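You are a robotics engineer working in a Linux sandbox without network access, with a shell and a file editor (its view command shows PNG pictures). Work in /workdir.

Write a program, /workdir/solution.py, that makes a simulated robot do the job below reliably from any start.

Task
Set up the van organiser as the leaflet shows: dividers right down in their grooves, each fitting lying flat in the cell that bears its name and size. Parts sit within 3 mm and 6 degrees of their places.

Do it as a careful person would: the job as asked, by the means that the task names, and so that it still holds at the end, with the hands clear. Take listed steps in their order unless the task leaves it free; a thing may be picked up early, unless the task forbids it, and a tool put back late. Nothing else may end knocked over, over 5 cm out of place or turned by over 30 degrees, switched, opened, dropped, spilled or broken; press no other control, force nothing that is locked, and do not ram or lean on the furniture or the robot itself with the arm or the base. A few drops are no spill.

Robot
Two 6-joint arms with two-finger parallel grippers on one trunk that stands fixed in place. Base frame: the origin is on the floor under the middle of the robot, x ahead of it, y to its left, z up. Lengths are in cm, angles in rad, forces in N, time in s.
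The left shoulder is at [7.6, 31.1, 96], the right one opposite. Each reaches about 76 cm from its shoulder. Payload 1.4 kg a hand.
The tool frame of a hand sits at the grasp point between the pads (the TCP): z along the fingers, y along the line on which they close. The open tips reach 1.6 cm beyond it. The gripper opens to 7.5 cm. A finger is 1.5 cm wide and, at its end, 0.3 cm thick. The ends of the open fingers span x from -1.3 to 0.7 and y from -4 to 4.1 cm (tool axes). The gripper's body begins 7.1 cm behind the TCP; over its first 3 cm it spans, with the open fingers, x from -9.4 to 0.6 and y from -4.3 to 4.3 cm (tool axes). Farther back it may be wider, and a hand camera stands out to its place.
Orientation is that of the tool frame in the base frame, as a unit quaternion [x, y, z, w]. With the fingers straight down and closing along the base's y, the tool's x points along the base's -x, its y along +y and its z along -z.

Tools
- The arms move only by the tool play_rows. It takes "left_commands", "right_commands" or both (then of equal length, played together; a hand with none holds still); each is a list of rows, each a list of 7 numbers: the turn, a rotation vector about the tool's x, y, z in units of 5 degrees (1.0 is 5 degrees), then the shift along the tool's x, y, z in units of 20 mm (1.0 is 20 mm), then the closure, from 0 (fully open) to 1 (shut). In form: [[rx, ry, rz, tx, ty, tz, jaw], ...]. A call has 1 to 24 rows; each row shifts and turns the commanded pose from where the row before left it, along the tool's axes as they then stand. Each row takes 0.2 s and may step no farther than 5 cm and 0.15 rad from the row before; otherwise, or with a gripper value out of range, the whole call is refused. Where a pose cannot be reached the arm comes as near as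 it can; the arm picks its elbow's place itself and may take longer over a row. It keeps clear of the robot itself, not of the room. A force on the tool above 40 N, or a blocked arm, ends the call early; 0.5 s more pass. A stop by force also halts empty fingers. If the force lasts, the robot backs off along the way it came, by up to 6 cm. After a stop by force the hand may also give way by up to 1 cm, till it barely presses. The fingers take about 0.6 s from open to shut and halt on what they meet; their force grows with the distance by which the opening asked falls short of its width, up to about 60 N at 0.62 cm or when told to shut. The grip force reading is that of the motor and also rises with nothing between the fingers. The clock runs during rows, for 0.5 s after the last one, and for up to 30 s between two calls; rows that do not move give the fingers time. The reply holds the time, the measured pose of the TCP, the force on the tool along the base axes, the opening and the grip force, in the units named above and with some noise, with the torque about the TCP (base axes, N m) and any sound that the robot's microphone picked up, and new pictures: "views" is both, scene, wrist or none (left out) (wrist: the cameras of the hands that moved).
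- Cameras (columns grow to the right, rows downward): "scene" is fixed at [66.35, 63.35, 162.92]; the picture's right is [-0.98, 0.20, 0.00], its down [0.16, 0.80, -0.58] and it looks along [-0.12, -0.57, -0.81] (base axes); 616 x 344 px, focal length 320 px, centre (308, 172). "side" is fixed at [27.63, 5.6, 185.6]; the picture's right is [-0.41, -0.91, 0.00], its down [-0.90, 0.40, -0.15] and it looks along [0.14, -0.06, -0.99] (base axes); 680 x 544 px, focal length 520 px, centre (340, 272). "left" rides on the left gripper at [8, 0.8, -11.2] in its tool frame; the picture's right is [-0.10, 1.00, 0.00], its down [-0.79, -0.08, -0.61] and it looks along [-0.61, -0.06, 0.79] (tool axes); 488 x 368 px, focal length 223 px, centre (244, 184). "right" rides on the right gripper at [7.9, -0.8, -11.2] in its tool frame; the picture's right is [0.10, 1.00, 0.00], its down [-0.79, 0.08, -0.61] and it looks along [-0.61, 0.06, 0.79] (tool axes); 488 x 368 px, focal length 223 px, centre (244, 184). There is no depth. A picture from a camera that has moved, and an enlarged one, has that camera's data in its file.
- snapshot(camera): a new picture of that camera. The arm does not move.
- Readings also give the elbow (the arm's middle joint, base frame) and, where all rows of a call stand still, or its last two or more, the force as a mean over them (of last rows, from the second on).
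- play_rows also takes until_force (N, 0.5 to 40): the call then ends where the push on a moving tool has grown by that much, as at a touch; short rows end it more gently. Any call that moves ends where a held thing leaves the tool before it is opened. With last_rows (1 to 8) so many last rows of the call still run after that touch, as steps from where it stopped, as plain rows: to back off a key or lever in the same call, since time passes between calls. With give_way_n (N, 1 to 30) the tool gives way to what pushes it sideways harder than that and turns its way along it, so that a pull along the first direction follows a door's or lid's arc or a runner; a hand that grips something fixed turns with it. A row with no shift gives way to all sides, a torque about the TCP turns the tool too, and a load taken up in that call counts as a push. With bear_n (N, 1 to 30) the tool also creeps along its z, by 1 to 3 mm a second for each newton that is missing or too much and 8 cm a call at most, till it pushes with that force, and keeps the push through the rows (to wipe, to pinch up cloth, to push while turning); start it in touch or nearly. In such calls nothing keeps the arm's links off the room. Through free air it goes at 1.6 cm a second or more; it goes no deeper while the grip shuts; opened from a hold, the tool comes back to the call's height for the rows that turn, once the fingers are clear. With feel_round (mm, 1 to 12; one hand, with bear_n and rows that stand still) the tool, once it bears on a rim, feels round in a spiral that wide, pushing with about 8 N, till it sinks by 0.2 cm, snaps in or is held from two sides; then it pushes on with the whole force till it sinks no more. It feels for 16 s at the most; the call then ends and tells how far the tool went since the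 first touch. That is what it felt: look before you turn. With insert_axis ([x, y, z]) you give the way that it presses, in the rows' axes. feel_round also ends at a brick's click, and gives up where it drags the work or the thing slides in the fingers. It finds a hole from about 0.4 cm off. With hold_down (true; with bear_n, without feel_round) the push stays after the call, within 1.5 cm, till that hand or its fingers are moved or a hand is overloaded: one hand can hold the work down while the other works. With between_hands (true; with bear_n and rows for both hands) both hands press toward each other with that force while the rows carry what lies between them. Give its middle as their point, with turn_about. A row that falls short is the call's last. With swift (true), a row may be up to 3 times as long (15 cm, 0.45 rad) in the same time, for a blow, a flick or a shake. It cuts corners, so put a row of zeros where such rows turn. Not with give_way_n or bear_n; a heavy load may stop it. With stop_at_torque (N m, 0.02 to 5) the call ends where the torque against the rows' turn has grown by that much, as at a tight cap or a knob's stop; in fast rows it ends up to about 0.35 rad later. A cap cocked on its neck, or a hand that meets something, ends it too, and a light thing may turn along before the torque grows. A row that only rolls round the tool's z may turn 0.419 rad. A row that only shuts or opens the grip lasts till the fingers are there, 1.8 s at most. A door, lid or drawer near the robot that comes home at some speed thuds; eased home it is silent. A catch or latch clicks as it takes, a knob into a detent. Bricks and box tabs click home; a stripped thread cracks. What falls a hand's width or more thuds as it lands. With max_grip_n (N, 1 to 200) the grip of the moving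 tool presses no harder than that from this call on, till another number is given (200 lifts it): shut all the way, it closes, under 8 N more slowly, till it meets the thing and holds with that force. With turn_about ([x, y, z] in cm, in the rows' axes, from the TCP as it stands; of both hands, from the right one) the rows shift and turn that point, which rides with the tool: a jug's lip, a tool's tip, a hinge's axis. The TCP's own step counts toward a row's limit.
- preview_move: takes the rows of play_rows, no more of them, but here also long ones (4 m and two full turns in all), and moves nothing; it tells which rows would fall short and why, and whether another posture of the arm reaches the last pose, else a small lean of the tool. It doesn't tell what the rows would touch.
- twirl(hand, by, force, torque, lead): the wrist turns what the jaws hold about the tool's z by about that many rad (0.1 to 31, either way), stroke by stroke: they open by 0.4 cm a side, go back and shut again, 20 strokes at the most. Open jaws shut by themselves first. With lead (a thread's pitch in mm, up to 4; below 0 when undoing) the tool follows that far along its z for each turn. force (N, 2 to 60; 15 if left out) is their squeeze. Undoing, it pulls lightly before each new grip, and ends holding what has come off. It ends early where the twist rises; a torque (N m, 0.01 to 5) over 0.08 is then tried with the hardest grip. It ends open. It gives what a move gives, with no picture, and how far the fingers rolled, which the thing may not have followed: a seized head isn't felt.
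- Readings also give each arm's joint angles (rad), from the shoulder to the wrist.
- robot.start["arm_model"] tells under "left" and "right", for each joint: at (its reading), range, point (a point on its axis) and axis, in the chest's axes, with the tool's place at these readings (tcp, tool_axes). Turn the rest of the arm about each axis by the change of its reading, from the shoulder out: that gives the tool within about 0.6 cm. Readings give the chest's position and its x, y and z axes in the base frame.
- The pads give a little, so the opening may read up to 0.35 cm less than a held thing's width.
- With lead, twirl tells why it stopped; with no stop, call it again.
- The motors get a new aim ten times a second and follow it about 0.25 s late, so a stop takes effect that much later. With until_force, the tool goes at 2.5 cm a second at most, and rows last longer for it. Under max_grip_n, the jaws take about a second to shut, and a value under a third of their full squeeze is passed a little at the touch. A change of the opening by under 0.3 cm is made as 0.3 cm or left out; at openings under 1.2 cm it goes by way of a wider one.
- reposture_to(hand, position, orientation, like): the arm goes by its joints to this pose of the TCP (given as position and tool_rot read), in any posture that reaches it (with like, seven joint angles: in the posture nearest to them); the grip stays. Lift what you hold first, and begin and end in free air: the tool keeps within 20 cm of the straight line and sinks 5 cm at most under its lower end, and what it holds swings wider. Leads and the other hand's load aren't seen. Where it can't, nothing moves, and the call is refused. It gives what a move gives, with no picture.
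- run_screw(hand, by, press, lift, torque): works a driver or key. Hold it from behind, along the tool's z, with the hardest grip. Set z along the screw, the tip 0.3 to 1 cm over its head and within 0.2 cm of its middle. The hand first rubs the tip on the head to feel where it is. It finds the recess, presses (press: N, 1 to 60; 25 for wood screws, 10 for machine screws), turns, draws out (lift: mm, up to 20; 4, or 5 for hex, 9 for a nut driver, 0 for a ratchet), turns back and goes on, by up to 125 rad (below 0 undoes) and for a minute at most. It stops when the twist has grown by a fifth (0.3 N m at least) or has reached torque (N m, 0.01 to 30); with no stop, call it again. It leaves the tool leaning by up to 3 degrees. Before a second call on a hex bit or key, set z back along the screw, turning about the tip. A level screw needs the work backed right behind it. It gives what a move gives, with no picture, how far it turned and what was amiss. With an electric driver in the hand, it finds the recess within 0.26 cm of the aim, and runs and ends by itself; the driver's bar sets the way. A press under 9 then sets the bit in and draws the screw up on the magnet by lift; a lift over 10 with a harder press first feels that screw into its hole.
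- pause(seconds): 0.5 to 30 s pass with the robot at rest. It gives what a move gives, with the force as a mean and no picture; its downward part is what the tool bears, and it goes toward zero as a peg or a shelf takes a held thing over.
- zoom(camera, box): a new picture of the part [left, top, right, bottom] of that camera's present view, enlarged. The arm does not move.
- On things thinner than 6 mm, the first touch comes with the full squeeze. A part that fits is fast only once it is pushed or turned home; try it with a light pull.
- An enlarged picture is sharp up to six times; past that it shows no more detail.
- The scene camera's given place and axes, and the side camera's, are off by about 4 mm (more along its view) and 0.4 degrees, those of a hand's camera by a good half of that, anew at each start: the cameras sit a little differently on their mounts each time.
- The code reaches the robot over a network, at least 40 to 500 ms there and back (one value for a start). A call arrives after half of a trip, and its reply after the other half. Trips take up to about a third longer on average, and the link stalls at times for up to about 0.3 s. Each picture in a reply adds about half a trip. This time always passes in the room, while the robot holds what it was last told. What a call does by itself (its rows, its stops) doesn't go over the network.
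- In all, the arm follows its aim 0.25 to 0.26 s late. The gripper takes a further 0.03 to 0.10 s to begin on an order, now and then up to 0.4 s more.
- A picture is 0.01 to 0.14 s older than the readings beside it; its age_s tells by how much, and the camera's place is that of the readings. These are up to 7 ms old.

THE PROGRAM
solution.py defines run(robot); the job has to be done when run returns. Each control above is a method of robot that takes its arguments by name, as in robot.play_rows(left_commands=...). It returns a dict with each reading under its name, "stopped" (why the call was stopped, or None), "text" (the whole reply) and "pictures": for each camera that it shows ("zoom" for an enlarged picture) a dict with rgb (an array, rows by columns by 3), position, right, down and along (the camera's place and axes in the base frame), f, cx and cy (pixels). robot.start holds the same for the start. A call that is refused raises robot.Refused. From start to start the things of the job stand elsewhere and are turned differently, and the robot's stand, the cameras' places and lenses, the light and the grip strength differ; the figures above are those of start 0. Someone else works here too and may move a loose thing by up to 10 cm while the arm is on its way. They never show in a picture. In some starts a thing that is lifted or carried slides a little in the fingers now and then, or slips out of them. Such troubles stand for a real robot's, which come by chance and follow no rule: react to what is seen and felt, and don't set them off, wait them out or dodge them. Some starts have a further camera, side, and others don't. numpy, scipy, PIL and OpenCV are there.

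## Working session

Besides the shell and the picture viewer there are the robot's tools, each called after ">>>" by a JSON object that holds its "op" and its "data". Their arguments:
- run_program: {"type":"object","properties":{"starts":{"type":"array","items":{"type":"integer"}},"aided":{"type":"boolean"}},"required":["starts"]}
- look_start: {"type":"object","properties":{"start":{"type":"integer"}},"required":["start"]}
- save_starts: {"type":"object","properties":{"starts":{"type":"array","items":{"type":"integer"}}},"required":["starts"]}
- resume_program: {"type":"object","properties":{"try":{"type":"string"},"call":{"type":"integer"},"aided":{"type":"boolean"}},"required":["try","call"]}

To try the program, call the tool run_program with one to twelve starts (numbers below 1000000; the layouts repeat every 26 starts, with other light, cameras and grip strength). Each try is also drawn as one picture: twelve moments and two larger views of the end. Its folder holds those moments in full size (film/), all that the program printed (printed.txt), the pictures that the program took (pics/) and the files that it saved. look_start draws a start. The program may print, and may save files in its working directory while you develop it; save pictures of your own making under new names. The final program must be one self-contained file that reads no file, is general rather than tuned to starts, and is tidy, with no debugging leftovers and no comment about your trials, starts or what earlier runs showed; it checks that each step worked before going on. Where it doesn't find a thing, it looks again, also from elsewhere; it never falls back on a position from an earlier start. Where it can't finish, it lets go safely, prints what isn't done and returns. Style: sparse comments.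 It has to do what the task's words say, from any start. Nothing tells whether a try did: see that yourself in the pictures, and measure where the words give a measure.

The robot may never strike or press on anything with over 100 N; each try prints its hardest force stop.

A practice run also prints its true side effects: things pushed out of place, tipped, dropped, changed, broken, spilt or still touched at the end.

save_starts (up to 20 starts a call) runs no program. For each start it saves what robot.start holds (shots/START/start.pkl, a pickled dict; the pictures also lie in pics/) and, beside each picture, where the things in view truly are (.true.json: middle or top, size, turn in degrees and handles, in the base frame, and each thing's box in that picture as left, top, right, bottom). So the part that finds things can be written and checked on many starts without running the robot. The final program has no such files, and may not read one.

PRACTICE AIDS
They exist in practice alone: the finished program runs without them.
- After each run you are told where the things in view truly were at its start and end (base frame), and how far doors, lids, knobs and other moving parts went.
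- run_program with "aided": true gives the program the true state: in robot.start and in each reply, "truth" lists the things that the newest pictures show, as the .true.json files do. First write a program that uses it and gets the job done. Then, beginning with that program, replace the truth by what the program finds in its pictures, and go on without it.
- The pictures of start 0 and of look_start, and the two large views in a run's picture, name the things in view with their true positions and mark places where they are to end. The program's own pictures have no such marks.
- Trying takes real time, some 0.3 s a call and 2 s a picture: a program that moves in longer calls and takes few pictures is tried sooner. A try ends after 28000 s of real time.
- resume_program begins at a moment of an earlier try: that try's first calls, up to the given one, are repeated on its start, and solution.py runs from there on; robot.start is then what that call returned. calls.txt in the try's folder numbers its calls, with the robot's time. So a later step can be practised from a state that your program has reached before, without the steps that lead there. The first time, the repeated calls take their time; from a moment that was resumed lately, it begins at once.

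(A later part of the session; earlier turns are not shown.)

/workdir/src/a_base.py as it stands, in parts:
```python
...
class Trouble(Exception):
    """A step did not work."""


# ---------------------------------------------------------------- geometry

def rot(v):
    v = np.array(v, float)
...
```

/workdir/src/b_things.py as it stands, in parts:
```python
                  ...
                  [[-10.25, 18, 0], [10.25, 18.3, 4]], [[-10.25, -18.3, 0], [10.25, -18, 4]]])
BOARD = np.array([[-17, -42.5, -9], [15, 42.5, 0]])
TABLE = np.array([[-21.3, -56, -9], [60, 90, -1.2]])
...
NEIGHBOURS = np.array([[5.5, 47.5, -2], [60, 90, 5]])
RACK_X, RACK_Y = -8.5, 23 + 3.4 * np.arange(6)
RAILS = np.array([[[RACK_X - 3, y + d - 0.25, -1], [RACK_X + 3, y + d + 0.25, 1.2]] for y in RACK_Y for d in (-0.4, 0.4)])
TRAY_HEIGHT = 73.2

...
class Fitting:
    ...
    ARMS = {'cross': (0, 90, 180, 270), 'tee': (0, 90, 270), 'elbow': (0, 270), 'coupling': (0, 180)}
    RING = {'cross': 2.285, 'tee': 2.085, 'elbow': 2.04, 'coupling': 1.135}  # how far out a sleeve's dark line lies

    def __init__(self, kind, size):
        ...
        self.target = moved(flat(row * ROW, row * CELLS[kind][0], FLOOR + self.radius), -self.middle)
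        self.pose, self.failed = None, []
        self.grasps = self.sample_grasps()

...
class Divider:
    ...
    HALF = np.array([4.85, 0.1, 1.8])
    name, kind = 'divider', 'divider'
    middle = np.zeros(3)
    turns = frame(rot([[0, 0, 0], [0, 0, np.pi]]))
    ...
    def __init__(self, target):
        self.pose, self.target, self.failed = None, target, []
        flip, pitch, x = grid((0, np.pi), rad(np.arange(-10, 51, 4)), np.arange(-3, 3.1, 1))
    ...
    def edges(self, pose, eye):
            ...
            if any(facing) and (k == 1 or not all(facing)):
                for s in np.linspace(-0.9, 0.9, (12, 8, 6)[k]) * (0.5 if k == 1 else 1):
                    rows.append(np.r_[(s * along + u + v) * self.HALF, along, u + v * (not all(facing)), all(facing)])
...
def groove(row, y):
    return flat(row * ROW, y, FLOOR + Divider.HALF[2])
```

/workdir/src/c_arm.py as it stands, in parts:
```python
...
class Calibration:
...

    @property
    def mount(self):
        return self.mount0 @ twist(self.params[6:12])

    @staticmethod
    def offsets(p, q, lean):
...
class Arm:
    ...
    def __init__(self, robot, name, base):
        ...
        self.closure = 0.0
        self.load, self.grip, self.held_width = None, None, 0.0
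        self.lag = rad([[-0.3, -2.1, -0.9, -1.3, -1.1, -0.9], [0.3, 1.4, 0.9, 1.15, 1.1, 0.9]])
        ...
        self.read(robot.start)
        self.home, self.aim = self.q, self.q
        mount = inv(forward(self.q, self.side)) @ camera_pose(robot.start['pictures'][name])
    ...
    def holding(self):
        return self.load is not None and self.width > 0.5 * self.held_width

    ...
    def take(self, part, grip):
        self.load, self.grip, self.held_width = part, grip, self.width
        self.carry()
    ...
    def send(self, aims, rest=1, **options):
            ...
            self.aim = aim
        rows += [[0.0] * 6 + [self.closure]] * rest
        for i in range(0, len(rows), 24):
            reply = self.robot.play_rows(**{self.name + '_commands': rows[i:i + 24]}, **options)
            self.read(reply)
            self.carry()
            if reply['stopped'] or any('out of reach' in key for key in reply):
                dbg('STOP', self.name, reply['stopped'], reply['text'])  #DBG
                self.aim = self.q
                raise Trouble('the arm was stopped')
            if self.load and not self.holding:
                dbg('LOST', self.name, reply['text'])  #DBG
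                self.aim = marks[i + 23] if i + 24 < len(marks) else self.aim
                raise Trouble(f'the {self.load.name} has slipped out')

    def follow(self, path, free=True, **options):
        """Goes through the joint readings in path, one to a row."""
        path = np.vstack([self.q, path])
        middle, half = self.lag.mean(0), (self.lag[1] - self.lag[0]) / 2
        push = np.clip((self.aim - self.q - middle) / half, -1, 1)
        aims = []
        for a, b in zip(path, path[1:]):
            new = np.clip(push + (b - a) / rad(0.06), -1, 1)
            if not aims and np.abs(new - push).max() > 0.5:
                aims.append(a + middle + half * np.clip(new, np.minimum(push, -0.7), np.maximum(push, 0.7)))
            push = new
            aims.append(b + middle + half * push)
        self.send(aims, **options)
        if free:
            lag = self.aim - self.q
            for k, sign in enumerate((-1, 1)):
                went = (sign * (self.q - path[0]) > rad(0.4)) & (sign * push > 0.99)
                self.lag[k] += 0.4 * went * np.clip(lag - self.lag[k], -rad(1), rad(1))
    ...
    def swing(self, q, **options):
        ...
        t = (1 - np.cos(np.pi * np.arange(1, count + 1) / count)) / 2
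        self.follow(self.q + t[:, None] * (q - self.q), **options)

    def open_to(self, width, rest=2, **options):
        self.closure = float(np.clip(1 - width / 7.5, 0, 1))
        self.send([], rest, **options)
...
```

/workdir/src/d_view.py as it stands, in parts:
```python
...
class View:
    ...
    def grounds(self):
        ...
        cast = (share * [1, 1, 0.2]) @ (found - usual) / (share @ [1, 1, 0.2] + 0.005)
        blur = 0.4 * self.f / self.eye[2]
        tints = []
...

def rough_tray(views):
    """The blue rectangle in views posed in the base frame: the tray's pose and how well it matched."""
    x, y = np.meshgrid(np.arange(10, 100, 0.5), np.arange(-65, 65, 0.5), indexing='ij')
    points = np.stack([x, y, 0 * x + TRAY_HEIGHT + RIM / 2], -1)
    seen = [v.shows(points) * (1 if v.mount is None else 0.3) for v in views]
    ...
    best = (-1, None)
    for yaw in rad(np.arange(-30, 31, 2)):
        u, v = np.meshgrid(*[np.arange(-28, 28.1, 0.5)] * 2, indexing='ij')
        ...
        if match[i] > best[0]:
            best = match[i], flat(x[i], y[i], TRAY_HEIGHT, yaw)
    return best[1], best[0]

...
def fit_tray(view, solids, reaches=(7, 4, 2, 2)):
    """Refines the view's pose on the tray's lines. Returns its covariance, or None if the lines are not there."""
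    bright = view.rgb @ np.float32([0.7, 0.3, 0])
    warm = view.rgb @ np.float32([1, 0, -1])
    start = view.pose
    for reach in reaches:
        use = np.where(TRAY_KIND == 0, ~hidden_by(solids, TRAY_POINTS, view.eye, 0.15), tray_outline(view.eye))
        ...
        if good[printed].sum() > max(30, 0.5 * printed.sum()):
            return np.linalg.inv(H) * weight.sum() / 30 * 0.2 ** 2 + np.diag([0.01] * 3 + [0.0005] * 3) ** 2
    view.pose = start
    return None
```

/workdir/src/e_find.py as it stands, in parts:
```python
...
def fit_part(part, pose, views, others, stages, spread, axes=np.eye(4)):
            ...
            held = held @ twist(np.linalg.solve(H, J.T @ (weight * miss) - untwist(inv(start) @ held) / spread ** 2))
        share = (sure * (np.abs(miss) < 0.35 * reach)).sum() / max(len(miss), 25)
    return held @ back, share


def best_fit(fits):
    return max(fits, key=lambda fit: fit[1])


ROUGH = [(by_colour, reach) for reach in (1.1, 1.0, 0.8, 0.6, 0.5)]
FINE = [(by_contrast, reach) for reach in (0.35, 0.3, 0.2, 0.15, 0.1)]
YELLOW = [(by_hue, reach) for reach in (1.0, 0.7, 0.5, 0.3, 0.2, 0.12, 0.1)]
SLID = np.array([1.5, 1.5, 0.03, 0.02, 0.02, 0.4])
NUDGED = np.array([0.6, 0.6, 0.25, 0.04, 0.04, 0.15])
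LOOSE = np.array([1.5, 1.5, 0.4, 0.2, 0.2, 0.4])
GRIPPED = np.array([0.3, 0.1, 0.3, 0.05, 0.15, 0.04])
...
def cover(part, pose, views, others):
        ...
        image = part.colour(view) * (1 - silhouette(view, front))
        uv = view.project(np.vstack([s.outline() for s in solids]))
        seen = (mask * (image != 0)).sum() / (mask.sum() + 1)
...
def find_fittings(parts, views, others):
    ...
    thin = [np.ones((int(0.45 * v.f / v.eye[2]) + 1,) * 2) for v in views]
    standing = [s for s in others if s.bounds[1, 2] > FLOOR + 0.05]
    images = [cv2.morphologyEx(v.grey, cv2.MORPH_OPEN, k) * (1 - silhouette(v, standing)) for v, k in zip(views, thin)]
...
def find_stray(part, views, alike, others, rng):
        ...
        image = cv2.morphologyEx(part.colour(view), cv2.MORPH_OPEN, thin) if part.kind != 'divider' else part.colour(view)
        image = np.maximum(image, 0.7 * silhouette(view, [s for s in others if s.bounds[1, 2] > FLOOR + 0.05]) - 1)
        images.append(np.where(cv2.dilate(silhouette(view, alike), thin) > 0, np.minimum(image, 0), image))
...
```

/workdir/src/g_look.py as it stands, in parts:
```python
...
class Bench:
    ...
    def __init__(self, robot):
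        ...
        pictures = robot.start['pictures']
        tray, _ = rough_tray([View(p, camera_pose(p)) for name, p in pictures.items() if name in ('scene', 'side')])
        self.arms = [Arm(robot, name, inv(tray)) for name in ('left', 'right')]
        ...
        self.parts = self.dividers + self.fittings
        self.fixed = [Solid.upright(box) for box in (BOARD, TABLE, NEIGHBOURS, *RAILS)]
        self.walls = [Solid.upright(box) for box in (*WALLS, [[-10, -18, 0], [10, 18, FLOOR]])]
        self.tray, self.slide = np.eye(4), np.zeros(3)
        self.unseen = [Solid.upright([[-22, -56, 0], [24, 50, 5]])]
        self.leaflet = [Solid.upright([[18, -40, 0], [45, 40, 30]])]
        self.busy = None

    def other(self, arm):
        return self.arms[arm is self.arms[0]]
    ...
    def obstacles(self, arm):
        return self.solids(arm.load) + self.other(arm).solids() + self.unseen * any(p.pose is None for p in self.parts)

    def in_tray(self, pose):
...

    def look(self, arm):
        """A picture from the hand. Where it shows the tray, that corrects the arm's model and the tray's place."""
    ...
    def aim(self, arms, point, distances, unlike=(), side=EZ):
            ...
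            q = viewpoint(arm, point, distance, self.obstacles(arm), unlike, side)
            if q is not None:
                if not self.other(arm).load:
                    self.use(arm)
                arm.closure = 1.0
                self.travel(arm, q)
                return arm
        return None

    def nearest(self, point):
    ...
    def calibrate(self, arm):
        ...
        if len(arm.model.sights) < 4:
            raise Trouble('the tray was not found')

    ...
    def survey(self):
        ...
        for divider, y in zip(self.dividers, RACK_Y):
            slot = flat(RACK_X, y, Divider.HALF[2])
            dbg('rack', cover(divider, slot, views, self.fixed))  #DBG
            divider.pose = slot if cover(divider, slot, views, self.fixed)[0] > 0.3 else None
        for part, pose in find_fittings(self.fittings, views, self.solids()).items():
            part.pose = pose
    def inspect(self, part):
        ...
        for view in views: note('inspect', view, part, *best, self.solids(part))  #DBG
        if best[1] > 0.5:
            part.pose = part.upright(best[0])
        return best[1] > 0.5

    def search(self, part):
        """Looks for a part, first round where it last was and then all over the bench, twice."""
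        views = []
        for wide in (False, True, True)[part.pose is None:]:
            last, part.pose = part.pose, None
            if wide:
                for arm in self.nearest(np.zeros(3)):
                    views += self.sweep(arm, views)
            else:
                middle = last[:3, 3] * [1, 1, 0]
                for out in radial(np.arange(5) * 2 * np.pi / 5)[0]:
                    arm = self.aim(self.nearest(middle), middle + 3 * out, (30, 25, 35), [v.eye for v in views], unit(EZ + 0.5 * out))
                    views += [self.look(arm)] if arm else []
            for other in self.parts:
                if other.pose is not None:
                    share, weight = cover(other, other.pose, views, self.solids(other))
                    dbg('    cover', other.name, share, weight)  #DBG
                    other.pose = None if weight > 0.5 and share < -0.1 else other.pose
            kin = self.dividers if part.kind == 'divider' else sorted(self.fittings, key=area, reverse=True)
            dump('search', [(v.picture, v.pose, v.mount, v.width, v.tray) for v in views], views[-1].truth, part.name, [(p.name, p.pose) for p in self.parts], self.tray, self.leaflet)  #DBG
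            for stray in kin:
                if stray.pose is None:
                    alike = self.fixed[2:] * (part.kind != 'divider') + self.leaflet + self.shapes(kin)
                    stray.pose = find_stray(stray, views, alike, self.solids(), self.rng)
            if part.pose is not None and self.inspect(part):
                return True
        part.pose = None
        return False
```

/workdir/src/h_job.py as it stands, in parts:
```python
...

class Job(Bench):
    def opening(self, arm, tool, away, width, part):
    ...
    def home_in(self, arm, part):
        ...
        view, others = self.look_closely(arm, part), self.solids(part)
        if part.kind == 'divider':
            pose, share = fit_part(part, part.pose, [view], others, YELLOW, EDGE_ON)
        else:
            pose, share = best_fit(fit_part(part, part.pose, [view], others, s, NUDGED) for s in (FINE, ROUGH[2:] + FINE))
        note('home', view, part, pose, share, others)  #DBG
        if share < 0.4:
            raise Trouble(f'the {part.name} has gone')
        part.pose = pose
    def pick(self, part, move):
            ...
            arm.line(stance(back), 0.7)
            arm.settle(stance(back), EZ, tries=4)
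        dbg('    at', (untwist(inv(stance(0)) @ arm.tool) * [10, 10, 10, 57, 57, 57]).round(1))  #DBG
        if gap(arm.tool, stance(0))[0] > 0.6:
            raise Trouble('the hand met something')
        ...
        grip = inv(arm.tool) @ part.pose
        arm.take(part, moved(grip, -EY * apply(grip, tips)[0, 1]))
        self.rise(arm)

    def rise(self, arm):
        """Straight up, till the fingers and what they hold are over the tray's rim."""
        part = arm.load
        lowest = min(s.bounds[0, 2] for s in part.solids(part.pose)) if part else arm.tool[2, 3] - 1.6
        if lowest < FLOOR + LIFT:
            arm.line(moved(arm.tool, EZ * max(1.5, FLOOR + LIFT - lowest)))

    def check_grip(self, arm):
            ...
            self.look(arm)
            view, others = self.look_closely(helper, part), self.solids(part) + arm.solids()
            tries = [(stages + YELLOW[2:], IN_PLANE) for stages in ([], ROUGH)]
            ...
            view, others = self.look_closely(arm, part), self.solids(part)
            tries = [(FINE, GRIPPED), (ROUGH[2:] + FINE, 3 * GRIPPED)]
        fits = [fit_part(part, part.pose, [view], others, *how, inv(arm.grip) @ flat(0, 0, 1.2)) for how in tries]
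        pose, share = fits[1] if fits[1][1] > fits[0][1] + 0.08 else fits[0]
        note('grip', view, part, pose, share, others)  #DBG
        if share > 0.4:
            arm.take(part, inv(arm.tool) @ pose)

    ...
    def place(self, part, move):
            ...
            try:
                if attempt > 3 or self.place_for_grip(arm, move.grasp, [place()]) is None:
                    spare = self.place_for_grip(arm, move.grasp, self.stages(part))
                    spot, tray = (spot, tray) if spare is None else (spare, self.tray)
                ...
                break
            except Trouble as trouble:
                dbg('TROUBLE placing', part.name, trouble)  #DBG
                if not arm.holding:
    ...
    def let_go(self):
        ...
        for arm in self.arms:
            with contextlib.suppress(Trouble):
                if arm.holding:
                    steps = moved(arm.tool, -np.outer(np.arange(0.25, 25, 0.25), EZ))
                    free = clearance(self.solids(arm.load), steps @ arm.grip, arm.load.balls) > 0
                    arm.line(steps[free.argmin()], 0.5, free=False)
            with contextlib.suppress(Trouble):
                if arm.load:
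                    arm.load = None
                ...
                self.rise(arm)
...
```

```bash
cd /workdir/dev; cp -r ../src /tmp/src_ctx4; python3 - <<'EOF'
from ed import *
sub('b_things.py',
"BOARD = np.array(",
"""RIBS = np.array([[[x, y - 0.4, 0], [x + 0.45, y + 0.4, 3.9]] for x in (-9.95, -0.6, 0.15, 9.5) for y in range(-12, 13, 3)])
BOARD = np.array(""",
"RACK_X, RACK_Y =",
"""CHOCKS = np.array([[[x - 0.2, y, -1], [x + 0.2, y + 3, 0.4]] for x, y in ((6.5, 35), (8.5, 35), (-10.6, -38), (-12.9, -38))])
TRUNK = np.array([[-40, -45, 0], [15, 45, 98]])  # in the base frame
RACK_X, RACK_Y =""",
"for s in np.linspace(-0.9, 0.9, (12, 8, 6)[k]) * (0.5 if k == 1 else 1):",
"for s in np.linspace(-1, 1, (14, 2, 5)[k]) * (0.88, 0.4, 0.72)[k]:")
EOF
cat > t11.py <<'EOF'
import sys,pickle; from data import *
from e_find import *
import builtins; builtins.dbg=lambda *a:None
PARTS={p.name:p for p in [Fitting(k,s) for s in (22,15) for k in CELLS]+[Divider(np.eye(4))]}
D=PARTS['divider']
fixed=[Solid.upright(b) for b in (BOARD,TABLE,NEIGHBOURS,*RAILS)]
walls=[Solid.upright(b) for b in (*WALLS,*RIBS,[[-10,-18,0],[10,18,FLOOR]])]
O=np.array([56.3,-3,73.2])
def cases(run):
    for e in pickle.load(open(f'/tmp/div_{run}.pkl','rb')):
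        _,pic,pose,mount,width,T,n,tag,name,P0,P,share,oth=e
        tr=[t for t in T if t['name']=='van organiser'];tray=np.eye(4)
        if tr and norm((np.array(tr[0]['centre'])-O)[:2])>0.8: return
        v=View(pic,pose,mount,width);v.n=n;v.tag=tag
        others=fixed+walls+[s for nm,p in oth if p is not None for s in PARTS[nm].solids(p)]
        ts=[t for t in T if 'div' in t['name']]
        t=min(ts,key=lambda t:norm(np.array(t['centre'])-O-P[:3,3])) if ts else None
        yield v,P0,P,share,others,t
def yellowness(pose,views,others):
    vals=[]
    top=np.c_[np.linspace(-4.3,4.3,20),np.zeros(20),np.full(20,1.8)]
    out=[]
    for pts in (top,D.points):
        pts=apply(pose,pts);vals=[]
        for v in views:
            use=v.shows(pts)&~hidden_by(others,pts,v.eye)
            vals+=list(sample(v.yellow,v.project(pts[use]))>-0.5) if use.any() else []
        out+=[np.mean(vals) if vals else -1,len(vals)]
    return np.array(out)
if __name__=='__main__':
  for run in sys.argv[1:]:
    for v,P0,P,share,others,t in cases(run):
        if v.tag=='grip': continue
        err=norm(np.array(t['centre'])-O-P[:3,3]) if t else 99
        p,s=fit_part(D,P,[v],others,YELLOW[3:5],np.full(6,0.01))
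        print(v.n,v.tag,'err %.1f tilt %d/%s old %.2f new %.2f'%(err,np.degrees(np.arccos(min(1,P[2,2]))),t and t['tilt'],share,s),yellowness(P,[v],others))
EOF
python3 t11.py 016_start4 | head -70
```

```text
3 inspect err 0.1 tilt 0/0 old 0.87 new 0.93 [ 1.   20.    0.94 34.  ]
4 inspect err 0.1 tilt 0/0 old 0.87 new 0.88 [ 1.   20.    0.97 34.  ]
5 home err 0.1 tilt 0/0 old 0.75 new 0.84 [ 1. 20.  1. 40.]
6 home err 0.1 tilt 0/0 old 0.71 new 0.81 [ 1.   20.    0.91 33.  ]
10 inspect err 0.2 tilt 0/0 old 0.58 new 0.97 [ 1. 20.  1. 33.]
11 inspect err 0.2 tilt 0/0 old 0.58 new 0.38 [ 0.7  20.    0.21 33.  ]
12 home err 0.4 tilt 0/0 old 0.30 new 0.54 [ 1.   20.    0.55 29.  ]
13 inspect err 0.0 tilt 0/0 old 0.61 new 0.56 [ 1.   20.    0.41 32.  ]
14 inspect err 0.0 tilt 0/0 old 0.61 new 0.76 [ 1. 20.  1. 32.]
15 home err 0.3 tilt 0/0 old 0.88 new 0.56 [ 1.   20.    0.46 24.  ]
16 home err 0.4 tilt 0/0 old 0.77 new 0.52 [ 1.   20.    0.53 19.  ]
20 inspect err 0.1 tilt 0/0 old 0.59 new 0.55 [ 1.   20.    0.45 33.  ]
21 inspect err 0.1 tilt 0/0 old 0.59 new 0.66 [ 0.75 20.    1.   33.  ]
22 inspect err 0.2 tilt 0/0 old 0.74 new 0.94 [ 1.   20.    0.94 34.  ]
23 inspect err 0.2 tilt 0/0 old 0.74 new 0.65 [ 1.   20.    0.97 34.  ]
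24 home err 0.2 tilt 0/0 old 0.57 new 0.84 [ 1.   20.    0.94 32.  ]
25 home err 0.2 tilt 0/0 old 0.71 new 0.79 [ 1.   20.    0.69 32.  ]
29 inspect err 0.1 tilt 2/0 old 0.76 new 0.53 [ 1.   20.    0.81 32.  ]
30 inspect err 0.1 tilt 2/0 old 0.76 new 0.63 [ 1.   20.    0.87 30.  ]
31 inspect err 12.0 tilt 87/0 old 0.00 new 0.00 [ 0. 20.  0. 40.]
32 inspect err 12.0 tilt 87/0 old 0.00 new 0.00 [ 0. 19.  0. 11.]
33 inspect err 0.2 tilt 0/0 old 0.62 new 0.72 [ 1.   20.    0.97 34.  ]
34 inspect err 0.2 tilt 0/0 old 0.62 new 0.75 [ 1.   20.    0.97 34.  ]
35 home err 0.1 tilt 0/0 old 0.72 new 0.81 [ 1.   20.    0.91 35.  ]
36 home err 0.1 tilt 0/0 old 0.73 new 0.88 [ 1.   20.    0.88 40.  ]
40 inspect err 0.1 tilt 0/0 old 0.67 new 0.60 [ 1.  20.   0.5 36. ]
41 inspect err 0.1 tilt 0/0 old 0.67 new 0.64 [ 1.   20.    0.92 36.  ]
42 inspect err 11.5 tilt 85/0 old 0.00 new 0.00 [ 0. 20.  0. 40.]
43 inspect err 11.5 tilt 85/0 old 0.00 new 0.00 [ 0. 20.  0. 40.]
44 inspect err 1.1 tilt 74/0 old 0.03 new 0.02 [ 0.11 19.    0.08 39.  ]
45 inspect err 1.1 tilt 74/0 old 0.03 new 0.03 [ 0.05 19.    0.38 39.  ]
46 inspect err 1.2 tilt 54/0 old 0.25 new 0.63 [ 1.   20.    0.89 35.  ]
47 inspect err 1.2 tilt 54/0 old 0.25 new 0.00 [ 0.25 20.    0.32 34.  ]
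48 inspect err 0.2 tilt 0/0 old 0.62 new 0.72 [ 1.   20.    0.97 34.  ]
49 inspect err 0.2 tilt 0/0 old 0.62 new 0.74 [ 1.   20.    0.97 34.  ]
50 home err 0.2 tilt 0/0 old 0.59 new 0.88 [ 1. 20.  1. 33.]
51 home err 0.1 tilt 0/0 old 0.72 new 0.81 [ 1.   20.    0.94 33.  ]
55 inspect err 0.0 tilt 0/0 old 0.59 new 1.00 [ 1. 20.  1. 32.]
56 inspect err 0.0 tilt 0/0 old 0.59 new 0.43 [ 1.   20.    0.72 32.  ]
57 inspect err 0.2 tilt 0/0 old 0.63 new 0.75 [ 1.   20.    0.97 34.  ]
58 inspect err 0.2 tilt 0/0 old 0.63 new 0.75 [ 1.   20.    0.97 34.  ]
59 home err 0.2 tilt 0/0 old 0.59 new 0.79 [ 1. 20.  1. 40.]
60 home err 0.2 tilt 0/0 old 0.61 new 0.83 [ 1.   20.    0.97 40.  ]
64 inspect err 0.2 tilt 4/0 old 0.64 new 1.00 [ 1. 20.  1. 36.]
65 inspect err 0.2 tilt 4/0 old 0.64 new 0.48 [ 0.95 20.    0.75 36.  ]
66 home err 0.1 tilt 1/0 old 0.89 new 0.80 [ 1. 20.  1. 34.]
67 home err 0.1 tilt 2/0 old 0.81 new 0.64 [ 1. 20.  1. 33.]
```

```bash
cd /workdir/dev; python3 - <<'EOF'
from ed import *
sub('b_things.py',"[x + 0.2, y + 3, 0.4]]","[x + 0.2, y + 3, 0.5]]",
"""    RING = {""","""    PROOF = 0.5  # the least share of agreement with a picture that counts as having found it
    RING = {""",
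"""    name, kind = 'divider', 'divider'
""","""    PROOF = 0.6
    name, kind = 'divider', 'divider'
""",
"""        self.pose, self.failed = None, []
""","""        self.pose, self.last, self.failed = None, None, []
""",
"self.pose, self.target, self.failed = None, target, []","self.pose, self.last, self.target, self.failed = None, None, target, []",
"""    return flat(row * ROW, y, FLOOR + Divider.HALF[2])
""","""    return flat(row * ROW, y, FLOOR + Divider.HALF[2])


SEATS = np.array([groove(row, y) @ turn for row in (1, -1) for y in range(-12, 13, 3) for turn in Divider.turns])
""")
sub('c_arm.py',
"self.load, self.grip, self.held_width = None, None, 0.0","self.load, self.grip, self.astray = None, None, False",
"self.width > 0.5 * self.held_width","self.width > 0.06",
"self.load, self.grip, self.held_width = part, grip, self.width","self.load, self.grip = part, grip",
"self.home, self.aim = self.q, self.q","self.aim = self.q",
"""        self.follow(self.q + t[:, None] * (q - self.q), **options)
""","""        self.follow(self.q + t[:, None] * (q - self.q), **options)
        if self.astray:
            self.reset(self.aim)
""")
cut('c_arm.py',"        rows += [[0.0] * 6","    def follow(",'''        rows += [[0.0] * 6 + [self.closure]] * rest
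        marks += [self.aim] * rest
        for i in range(0, len(rows), 24):
            reply = self.robot.play_rows(**{self.name + '_commands': rows[i:i + 24]}, **options)
            self.read(reply)
            self.carry()
            mark, short = marks[i:i + 24][-1], any('out of reach' in key for key in reply)
            if reply['stopped'] or short: dbg('STOP', self.name, reply['stopped'], repr(reply['text'][:900]), self.q, mark)  #DBG
            if reply['stopped'] or (short and np.abs(mark - self.q).max() > 0.12):
                self.reset(self.q + self.lag.mean(0))
                raise Trouble('the arm was stopped')
            if short:
                self.reset(mark)
            if self.load and not self.holding:
                dbg('LOST', self.name, repr(reply['text'][:900]))  #DBG
                self.aim = mark
                raise Trouble(f'the {self.load.name} has slipped out')

    def reset(self, aim):
        """Rows count from the pose last commanded, so after a stop that pose is set anew."""
        pose, aim_before = forward(aim, self.side), self.aim
        try:
            self.read(self.robot.reposture_to(hand=self.name, position=pose[:3, 3].tolist(), like=np.insert(aim, 2, 0).tolist(),
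                                              orientation=Rotation.from_matrix(pose[:3, :3]).as_quat().tolist()))
            self.astray = False
        except self.robot.Refused as refusal:
            dbg('REFUSED', refusal)  #DBG
            self.astray = True
        self.aim = aim

'''.replace(", aim_before = forward(aim, self.side), self.aim"," = forward(aim, self.side)"))
sub('d_view.py',"blur = 0.4 * self.f / self.eye[2]","blur = 0.4 * self.f / max(self.eye[2], 5)",
'''def rough_tray(views):
    """The blue rectangle in views posed in the base frame: the tray's pose and how well it matched."""
    x, y = np.meshgrid(np.arange(10, 100, 0.5), np.arange(-65, 65, 0.5), indexing='ij')
    points = np.stack([x, y, 0 * x + TRAY_HEIGHT + RIM / 2], -1)''',
'''def rough_tray(views, middle):
    """The pose of the best blue rectangle at the height of that point and within reach of it."""
    x, y = np.meshgrid(middle[0] + np.arange(-45, 45, 0.5), middle[1] + np.arange(-65, 65, 0.5), indexing='ij')
    points = np.stack([x, y, 0 * x + middle[2] + RIM / 2], -1)''',
"np.arange(-30, 31, 2)","np.arange(-44, 45, 2)",
"flat(x[i], y[i], TRAY_HEIGHT, yaw)\n    return best[1], best[0]","flat(x[i], y[i], middle[2], yaw)\n    return best[1]",
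'''Returns its covariance, or None if the lines are not there."""''','''

    Returns its covariance, or None if too few lines were met, and whether the tray is plainly not there.
    """''',
"    start = view.pose\n","    start, missing = view.pose, False\n",
"np.diag([0.01] * 3 + [0.0005] * 3) ** 2\n    view.pose = start\n    return None",
"np.diag([0.01] * 3 + [0.0005] * 3) ** 2, False\n        missing = len(good) > 100 and good.mean() < 0.27\n    view.pose = start\n    return None, missing")
sub('d_view.py',"the tray's lines. \n","the tray's lines.\n")
sub('b_things.py',"TRAY_HEIGHT = 73.2","WORK_AREA = np.array([55, 0, 73.2])  # the middle of the bench's top, in the base frame")
sub('e_find.py',"""        share = (sure * (np.abs(miss) < 0.35 * reach)).sum() / max(len(miss), 25)
    return held @ back, share
""",'''        share = (sure * (np.abs(miss) < 0.35 * reach)).sum() / max(len(miss), 25)
    pose = held @ back
    return pose, (share + yellowness(pose, views, others)) / 2 if part.kind == 'divider' else share


def yellowness(pose, views, others):
    """The share of a divider's top edge, or of its face, that has its colour."""
    top = np.linspace([-4.3, 0, 1.8], [4.3, 0, 1.8], 20)
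    shares = []
    for view, points in itertools.product(views, (apply(pose, top), apply(pose, Divider.points))):
        seen = view.shows(points) & ~hidden_by(others, points, view.eye)
        shares.append((seen & (sample(view.yellow, view.project(points)) > -0.5)).sum() / max(seen.sum(), 8))
    return np.reshape(shares, (-1, 2)).max(1).mean()
''',
"standing = [s for s in others if s.bounds[1, 2] > FLOOR + 0.05]","standing = [s for s in others if s.bounds[1, 2] > 0.6]",
"[s for s in others if s.bounds[1, 2] > FLOOR + 0.05]) - 1)","[s for s in others if s.bounds[1, 2] > 0.6]) - 1)")

sub('g_look.py',
"tray, _ = rough_tray([View(p, camera_pose(p)) for name, p in pictures.items() if name in ('scene', 'side')])",
"tray = rough_tray([View(p, camera_pose(p)) for name, p in pictures.items() if name in ('scene', 'side')], WORK_AREA)",
"(BOARD, TABLE, NEIGHBOURS, *RAILS)]","(BOARD, TABLE, NEIGHBOURS, *RAILS, *CHOCKS)]",
"(*WALLS, [[-10","(*WALLS, *RIBS, [[-10",
"self.tray, self.slide = np.eye(4), np.zeros(3)","self.tray, self.tray_lost, self.slide = np.eye(4), False, np.zeros(3)",
"        self.busy = None\n","        self.trunk = [Solid.upright(TRUNK).placed(inv(tray))]\n        self.busy = None\n",
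"""        return self.solids(arm.load) + self.other(arm).solids() + self.unseen * any(p.pose is None for p in self.parts)
""","""        unseen = self.unseen * any(part.pose is None for part in self.parts)
        return self.solids(arm.load) + self.other(arm).solids() + self.trunk + unseen
""",
"""    def other(self, arm):""","""    @property
    def clock(self):
        return max(arm.reply['clock'] for arm in self.arms)

    def other(self, arm):""")
cut('g_look.py',"    def look(self, arm):","        uv = view.project(np.vstack",'''    def look(self, arm, guide=True):
        """A picture from the hand. Where it shows the tray, a guide corrects the arm's model and the tray's place."""
        arm.send([], 1, views='wrist')
        model, picture, back = arm.model, arm.reply['pictures'][arm.name], inv(self.tray)
        guess = back @ arm.tool @ model.mount
        view = View(picture, guess, model.mount, arm.width)
        solids = self.walls[:-1] + [s.placed(back) for s in self.shapes(self.parts) + self.other(arm).solids()]
        covariance, missing = fit_tray(view, solids) if model.sights else (None, False)
        for _ in range(3 * (len(model.sights) < 4 or missing)):
            if covariance is None:
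                view.pose = guess
                search_tray(view, self.rng)
                covariance, _ = fit_tray(view, solids)
        if covariance is None:
            dbg('      look', arm.name, 'no tray', getattr(view, 'quality', ''), 'MISSING' * int(missing))  #DBG
            self.tray_lost |= missing and len(model.sights) >= 4
        elif guide:
            dbg('      look', arm.name, ((self.tray @ view.pose @ inv(model.mount))[:3, 3] - arm.tool[:3, 3]) * 10, view.quality, 'MISSING' * int(missing))  #DBG
            steps = twist(np.eye(6)[[0, 1, 5]] * 1e-4)
            G = untwist(inv(view.pose) @ steps @ view.pose).T * 1e4 * self.slide
            x, y, yaw = self.slide * (G.T @ model.learn(arm.q, arm.lean, self.tray @ view.pose, covariance + G @ G.T))
            self.shift_tray(self.tray @ flat(x, y, 0, yaw))
            self.tray_lost = False
        pose = arm.tool @ model.mount if guide or covariance is None else self.tray @ view.pose
        view = View(picture, pose, model.mount, arm.width, self.tray)
        view.picture = picture; view.truth = arm.reply.get('truth'); view.width = arm.width; watch_truth(view.truth)  #DBG
        return view

    def find_tray(self, arms):
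        """If the tray is no longer where it was, looks for it from high up."""
        views = []
        for y in (0, 0, 14, -14):
            if self.tray_lost:
                arm = self.aim(arms, apply(self.tray, y * EY[None])[0], (37, 33, 29), [view.eye for view in views])
                views += [self.look(arm)] if arm else []
                if arm and self.tray_lost:
                    self.shift_tray(rough_tray(views, np.zeros(3)))
                    self.look(arm)
                dbg('FIND TRAY', self.tray[:3, 3], self.tray_lost)  #DBG
        if self.tray_lost:
            raise Hopeless('the tray was not found')

    def look_closely(self, arm, part, guide=True):
        """An enlarged picture of where the part is thought to be."""
        view = self.look(arm, guide)
        if self.tray_lost:
            raise Trouble('the tray has moved')
''')
sub('a_base.py','''    """A step did not work."""
''','''    """A step did not work."""


class Hopeless(Exception):
    """There is no point in trying further."""
''')
sub('g_look.py',"            raise Trouble('the tray was not found')","            raise Hopeless('the tray was not found')",
"""            slot = flat(RACK_X, y, Divider.HALF[2])
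            dbg('rack', cover(divider, slot, views, self.fixed))  #DBG
            divider.pose = slot if cover(divider, slot, views, self.fixed)[0] > 0.3 else None
""","""            divider.pose = flat(RACK_X, y, Divider.HALF[2])
""",
"""        if best[1] > 0.5:
            part.pose = part.upright(best[0])
        return best[1] > 0.5
""",'''        if best[1] < part.PROOF:
            self.lose(part)
            return False
        part.pose = part.upright(best[0])
        if part.kind == 'divider':
            seats = self.tray @ SEATS
            seated = (np.abs(untwist(inv(seats) @ part.pose)) < (0.8, 0.4, 0.25, 0.2, 0.05, 0.1)).all(1)
            part.pose = seats[seated.argmax()] if seated.any() else part.pose
        return True

    @staticmethod
    def lose(part):
        part.pose, part.last = None, part.pose[:3, 3] * [1, 1, 0]
''')
cut('g_look.py',"    def search(self, part):",None,'''    def search(self, part):
        """Looks for a part, first round where it last was and then all over the bench, twice."""
        views = []
        for wide in (False, True, True)[part.last is None:]:
            if wide:
                for arm in self.nearest(np.zeros(3)):
                    views += self.sweep(arm, views)
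            else:
                for out in radial(np.arange(5) * 2 * np.pi / 5)[0]:
                    eyes = [view.eye for view in views]
                    arm = self.aim(self.nearest(part.last), part.last + 3 * out, (30, 25, 35), eyes, unit(EZ + 0.5 * out))
                    views += [self.look(arm)] if arm else []
            dump('search', [(v.picture, v.pose, v.mount, v.width, v.tray) for v in views], views[-1].truth, part.name, [(p.name, p.pose) for p in self.parts], self.tray, self.leaflet)  #DBG
            if part.kind == 'divider':
                part.pose = find_stray(part, views, self.leaflet + self.shapes(self.dividers), self.solids(), self.rng)
            else:
                self.match_fittings(views)
            if part.pose is not None and self.inspect(part):
                return True
        return False

    def match_fittings(self, views):
        """Gives up the fittings whose places show empty, and finds all that are missing, large ones first."""
        for part in self.fittings:
            if part.pose is not None:
                share, weight = cover(part, part.pose, views, self.solids(part))
                dbg('    cover', part.name, share, weight)  #DBG
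                if weight > 0.5 and share < -0.1:
                    self.lose(part)
        for part in sorted(self.fittings, key=area, reverse=True):
            if part.pose is None:
                alike = self.fixed[2:3] + self.leaflet + self.shapes(self.fittings)
                part.pose = find_stray(part, views, alike, self.solids(), self.rng)
''')

sub('h_job.py',"if share < 0.4:\n            raise Trouble(f'the {part.name} has gone')","if share < part.PROOF - 0.1:\n            raise Trouble(f'the {part.name} has gone')",
"arm.settle(stance(back), EZ, tries=4)","arm.settle(stance(back), EZ, tries=4 if back else 6)",
"if gap(arm.tool, stance(0))[0] > 0.6:","if gap(arm.tool, stance(0))[0] > 0.7:",
"""        arm.take(part, moved(grip, -EY * apply(grip, tips)[0, 1]))
        self.rise(arm)
""","""        arm.take(part, moved(grip, -EY * apply(grip, tips)[0, 1]))
        low = arm.tool
        self.rise(arm)
        if part.kind == 'divider' and self.in_tray(planned):
            self.look(arm)
            if self.tray_lost:
                arm.line(low, 0.5, free=False)
                raise Trouble('the divider is stuck in the tray')
""",
"self.look_closely(helper, part)","self.look_closely(helper, part, guide=False)",
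"""        fits = [fit_part(part, part.pose, [view], others, *how, inv(arm.grip) @ flat(0, 0, 1.2)) for how in tries]
        pose, share = fits[1] if fits[1][1] > fits[0][1] + 0.08 else fits[0]
""","""        pose, share = part.pose, 0.0
        for stages, spread in tries:
            if share < part.PROOF + 0.12:
                fit = fit_part(part, part.pose, [view], others, stages, spread, inv(arm.grip) @ flat(0, 0, 1.2))
                pose, share = fit if fit[1] > share + 0.1 else (pose, share)
""",
"tries = [(FINE, GRIPPED), (ROUGH[2:] + FINE, 3 * GRIPPED)]","tries = [(FINE, GRIPPED / 2), (FINE, GRIPPED), (ROUGH[2:] + FINE, 3 * GRIPPED)]",
"        if share > 0.4:\n","        if share > part.PROOF - 0.1:\n",
"""            try:
                if attempt > 3""","""            try:
                self.find_tray([arm])
                if attempt > 3""",
"""                if arm.load:
                    arm.load = None
""","""                if arm.load:
                    if not arm.holding:
                        self.lose(arm.load)
                    arm.load = None
""",
"""        if part.kind == 'divider':
            return np.abs(off[1:]).max() < 0.3 * share and gap(target, part.pose)[1] < rad(6)
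""","""        if part.kind == 'divider':
            return norm(off) < 0.01
""",
"""    def locate(self, part):
""","""    def locate(self, part):
        if self.clock > PATIENCE:
            raise Hopeless('it is taking too long')
        self.find_tray(self.arms)
""",
"""                target = self.tray @ part.target
                for other in self.parts:
                    if other is not part and clearance(self.shapes([other]), target[None], part.balls)[0] < 0:
                        self.set_aside(other)
                self.shift(part)
""","""                target = (self.tray @ part.target)[None]
                blocking = [other for other in self.parts if other is not part and not self.in_place(other)
                            and clearance(self.shapes([other]), target, part.balls)[0] < -0.1]
                self.set_aside(blocking[0]) if blocking else self.shift(part)
""",
"        dbg('    off', part.name, off * 10, np.degrees(gap(target, part.pose)[1]))  #DBG\n","",
"if not self.locate(part) or self.in_place(part, 0.6 if moves < 4 else 0.85) or moves == 8:\n                    break\n",
"if not self.locate(part) or self.in_place(part, 0.6 if moves < 4 else 0.85) or moves == 8:\n                    dbg('DONE', part.name, moves, self.clock)  #DBG\n                    break\n",
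"class Job(Bench):","PATIENCE = 7000  # seconds\n\n\nclass Job(Bench):",
"    except Trouble as trouble:\n        print(","    except (Trouble, Hopeless, robot.Refused) as trouble:\n        print(")
EOF
cat >> wrap.py <<'EOF'
import h_job
h_job.PATIENCE=3400
_d=builtins.dbg
def dbg2(*a):
    _d(*a)
    if str(a[0]).startswith('TROUBLE'):
        S['t']=S.get('t',0)+1
        if S['t']>10: h_job.PATIENCE=0
builtins.dbg=dbg2
EOF
python3 -c "import wrap"; grep -n "fit_tray\|rough_tray\|TRAY_HEIGHT\|held_width\|\.home\b" ../src/*.py
```

```text
../src/d_view.py:178:def rough_tray(views, middle):
../src/d_view.py:213:def fit_tray(view, solids, reaches=(7, 4, 2, 2)):
../src/g_look.py:12:        tray = rough_tray([View(p, camera_pose(p)) for name, p in pictures.items() if name in ('scene', 'side')], WORK_AREA)
../src/g_look.py:77:        covariance, missing = fit_tray(view, solids) if model.sights else (None, False)
../src/g_look.py:82:                covariance, _ = fit_tray(view, solids)
../src/g_look.py:106:                    self.shift_tray(rough_tray(views, np.zeros(3)))
```

```bash
cd /workdir/dev; python3 - <<'EOF'
from ed import *
sub('g_look.py',"""        for _ in range(3 * (len(model.sights) < 4 or missing)):
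            if covariance is None:
                view.pose = guess
                search_tray(view, self.rng)
                covariance, _ = fit_tray(view, solids)
""","""        for _ in range(3 * (len(model.sights) < 4 or missing or self.tray_lost)):
            if covariance is None:
                view.pose = guess
                search_tray(view, self.rng)
                covariance, _ = fit_tray(view, solids)
                lifted = np.abs(apply(guess @ inv(view.pose), WALLS[:, 0])[:, 2]).max() > 1.5
                covariance = None if lifted and len(model.sights) >= 4 else covariance
""",
"""            if q is not None:
                if not self.other(arm).load:
                    self.use(arm)
                arm.closure = 1.0
                self.travel(arm, q)
                return arm
""","""            if q is not None:
                with contextlib.suppress(Trouble):
                    if not self.other(arm).load:
                        self.use(arm)
                    arm.closure = 1.0
                    self.travel(arm, q)
                    return arm
""")
sub('h_job.py',"""            if part.kind == 'coupling' and self.locate(part) and abs(part.pose[2, 0]) > 0.1:
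                self.set_aside(part)
""","""            with contextlib.suppress(Trouble):
                if part.kind == 'coupling' and self.locate(part) and abs(part.pose[2, 0]) > 0.1:
                    self.set_aside(part)
""")
EOF
python3 -c "import wrap"
```

```text
(no output)
```

>>> {"op": "run_program", "data": {"starts": [3,7], "aided": true}}

```text
start 3: the program ran to its end; ended at 3444 s after 1572 calls; force stops 0; side effects: none; picture: runs/018_start3/film.png
truly, at the start (base frame, cm): large cross middle [38.4, -38.2, 74.5], turned -66.0 degrees; yellow divider middle [42.8, 42.0, 75.0], turned -90.0 degrees; large tee middle [51.5, -33.4, 74.5], turned 67.0 degrees; yellow divider middle [42.8, 38.6, 75.0], turned -90.0 degrees; large elbow middle [64.3, 30.8, 74.5], turned 112.0 degrees; yellow divider middle [42.8, 35.2, 75.0], turned -90.0 degrees; large coupling middle [35.7, -10.1, 74.5], turned 140.0 degrees; small coupling middle [63.1, 23.9, 74.2], turned 173.0 degrees; yellow divider middle [42.8, 31.8, 75.0], turned -90.0 degrees; small elbow middle [68.6, -25.1, 73.1], turned -32.0 degrees; yellow divider middle [42.8, 28.4, 75.0], turned -90.0 degrees; small tee middle [65.8, -35.7, 74.2], turned 140.0 degrees; yellow divider middle [42.8, 25.0, 75.0], turned -90.0 degrees; small cross middle [39.3, -22.6, 74.2], turned 110.0 degrees; blue thermometer middle [59.8, 52.4, 74.3], turned -90.0 degrees; red thermometer middle [59.8, 59.6, 74.3], turned -90.0 degrees
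truly, at the end (base frame, cm): large cross middle [54.1, 13.3, 74.9], turned 178.0 degrees; yellow divider middle [44.0, 13.6, 75.4], turned -92.0 degrees; large tee middle [53.9, 2.9, 74.9], turned -91.0 degrees; yellow divider middle [43.7, 4.6, 75.4], turned -92.0 degrees; large elbow middle [53.6, -6.2, 74.9], turned -91.0 degrees; yellow divider middle [43.5, -4.3, 75.4], turned -92.0 degrees; large coupling middle [54.8, -13.4, 74.9], turned -169.0 degrees; small coupling middle [44.1, 16.3, 74.6], turned 178.0 degrees; yellow divider middle [53.8, 7.4, 75.4], turned -92.0 degrees; small elbow middle [43.8, 9.1, 74.6], turned -91.0 degrees; yellow divider middle [53.6, -1.6, 75.4], turned -92.0 degrees; small tee middle [43.7, 0.2, 74.6], turned -92.0 degrees; yellow divider middle [53.4, -10.5, 75.5], turned -1.0 degrees; small cross middle [43.4, -10.3, 74.6], turned 88.0 degrees; blue thermometer middle [59.8, 52.4, 74.3], turned -90.0 degrees
Stopped: it is taking too long.
Not in place: cross 22, tee 22, elbow 22, coupling 22

start 7: the program ran to its end; ended at 2507 s after 1473 calls; force stops 0; side effects: none; picture: runs/018_start7/film.png
truly, at the start (base frame, cm): large cross middle [38.9, -29.6, 74.2], turned 36.0 degrees; yellow divider middle [47.8, 42.0, 75.0], turned -90.0 degrees; large tee middle [40.2, -17.2, 74.5], turned 135.0 degrees; yellow divider middle [47.8, 38.6, 75.0], turned -90.0 degrees; large elbow middle [62.1, 33.8, 74.5], turned 122.0 degrees; yellow divider middle [47.8, 35.2, 75.0], turned -90.0 degrees; large coupling middle [40.8, -40.2, 74.5], turned -25.0 degrees; small coupling middle [74.8, 34.4, 73.0], turned 157.0 degrees; yellow divider middle [47.8, 31.8, 75.0], turned -90.0 degrees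; small elbow middle [69.2, -23.5, 74.2], turned -103.0 degrees; yellow divider middle [47.8, 28.4, 75.0], turned -90.0 degrees; small tee middle [62.3, -32.8, 74.2], turned -11.0 degrees; yellow divider middle [47.8, 25.0, 75.0], turned -90.0 degrees; small cross middle [55.3, -23.5, 74.2], turned -85.0 degrees; blue thermometer middle [64.8, 52.4, 74.3], turned -90.0 degrees; red thermometer middle [64.8, 59.6, 74.3], turned -90.0 degrees
truly, at the end (base frame, cm): large cross middle [60.8, 14.0, 74.9], turned 0.0 degrees; yellow divider middle [50.7, 13.9, 75.4], turned -90.0 degrees; large tee middle [60.7, 3.3, 74.9], turned -90.0 degrees; yellow divider middle [50.7, 4.8, 75.4], turned -90.0 degrees; large elbow middle [60.7, -5.6, 74.9], turned -90.0 degrees; yellow divider middle [50.7, -4.2, 75.4], turned -90.0 degrees; large coupling middle [60.8, -13.2, 74.9], turned -1.0 degrees; small coupling middle [50.7, 16.7, 74.6], turned 180.0 degrees; yellow divider middle [60.8, 7.9, 75.4], turned -90.0 degrees; small elbow middle [50.5, 9.3, 74.6], turned -90.0 degrees; yellow divider middle [60.7, -1.2, 75.4], turned -90.0 degrees; small tee middle [50.8, 0.3, 74.6], turned -90.0 degrees; yellow divider middle [60.9, -10.2, 75.4], turned -90.0 degrees; small cross middle [50.7, -10.2, 74.6], turned 0.0 degrees
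All dividers and fittings are in place.
```

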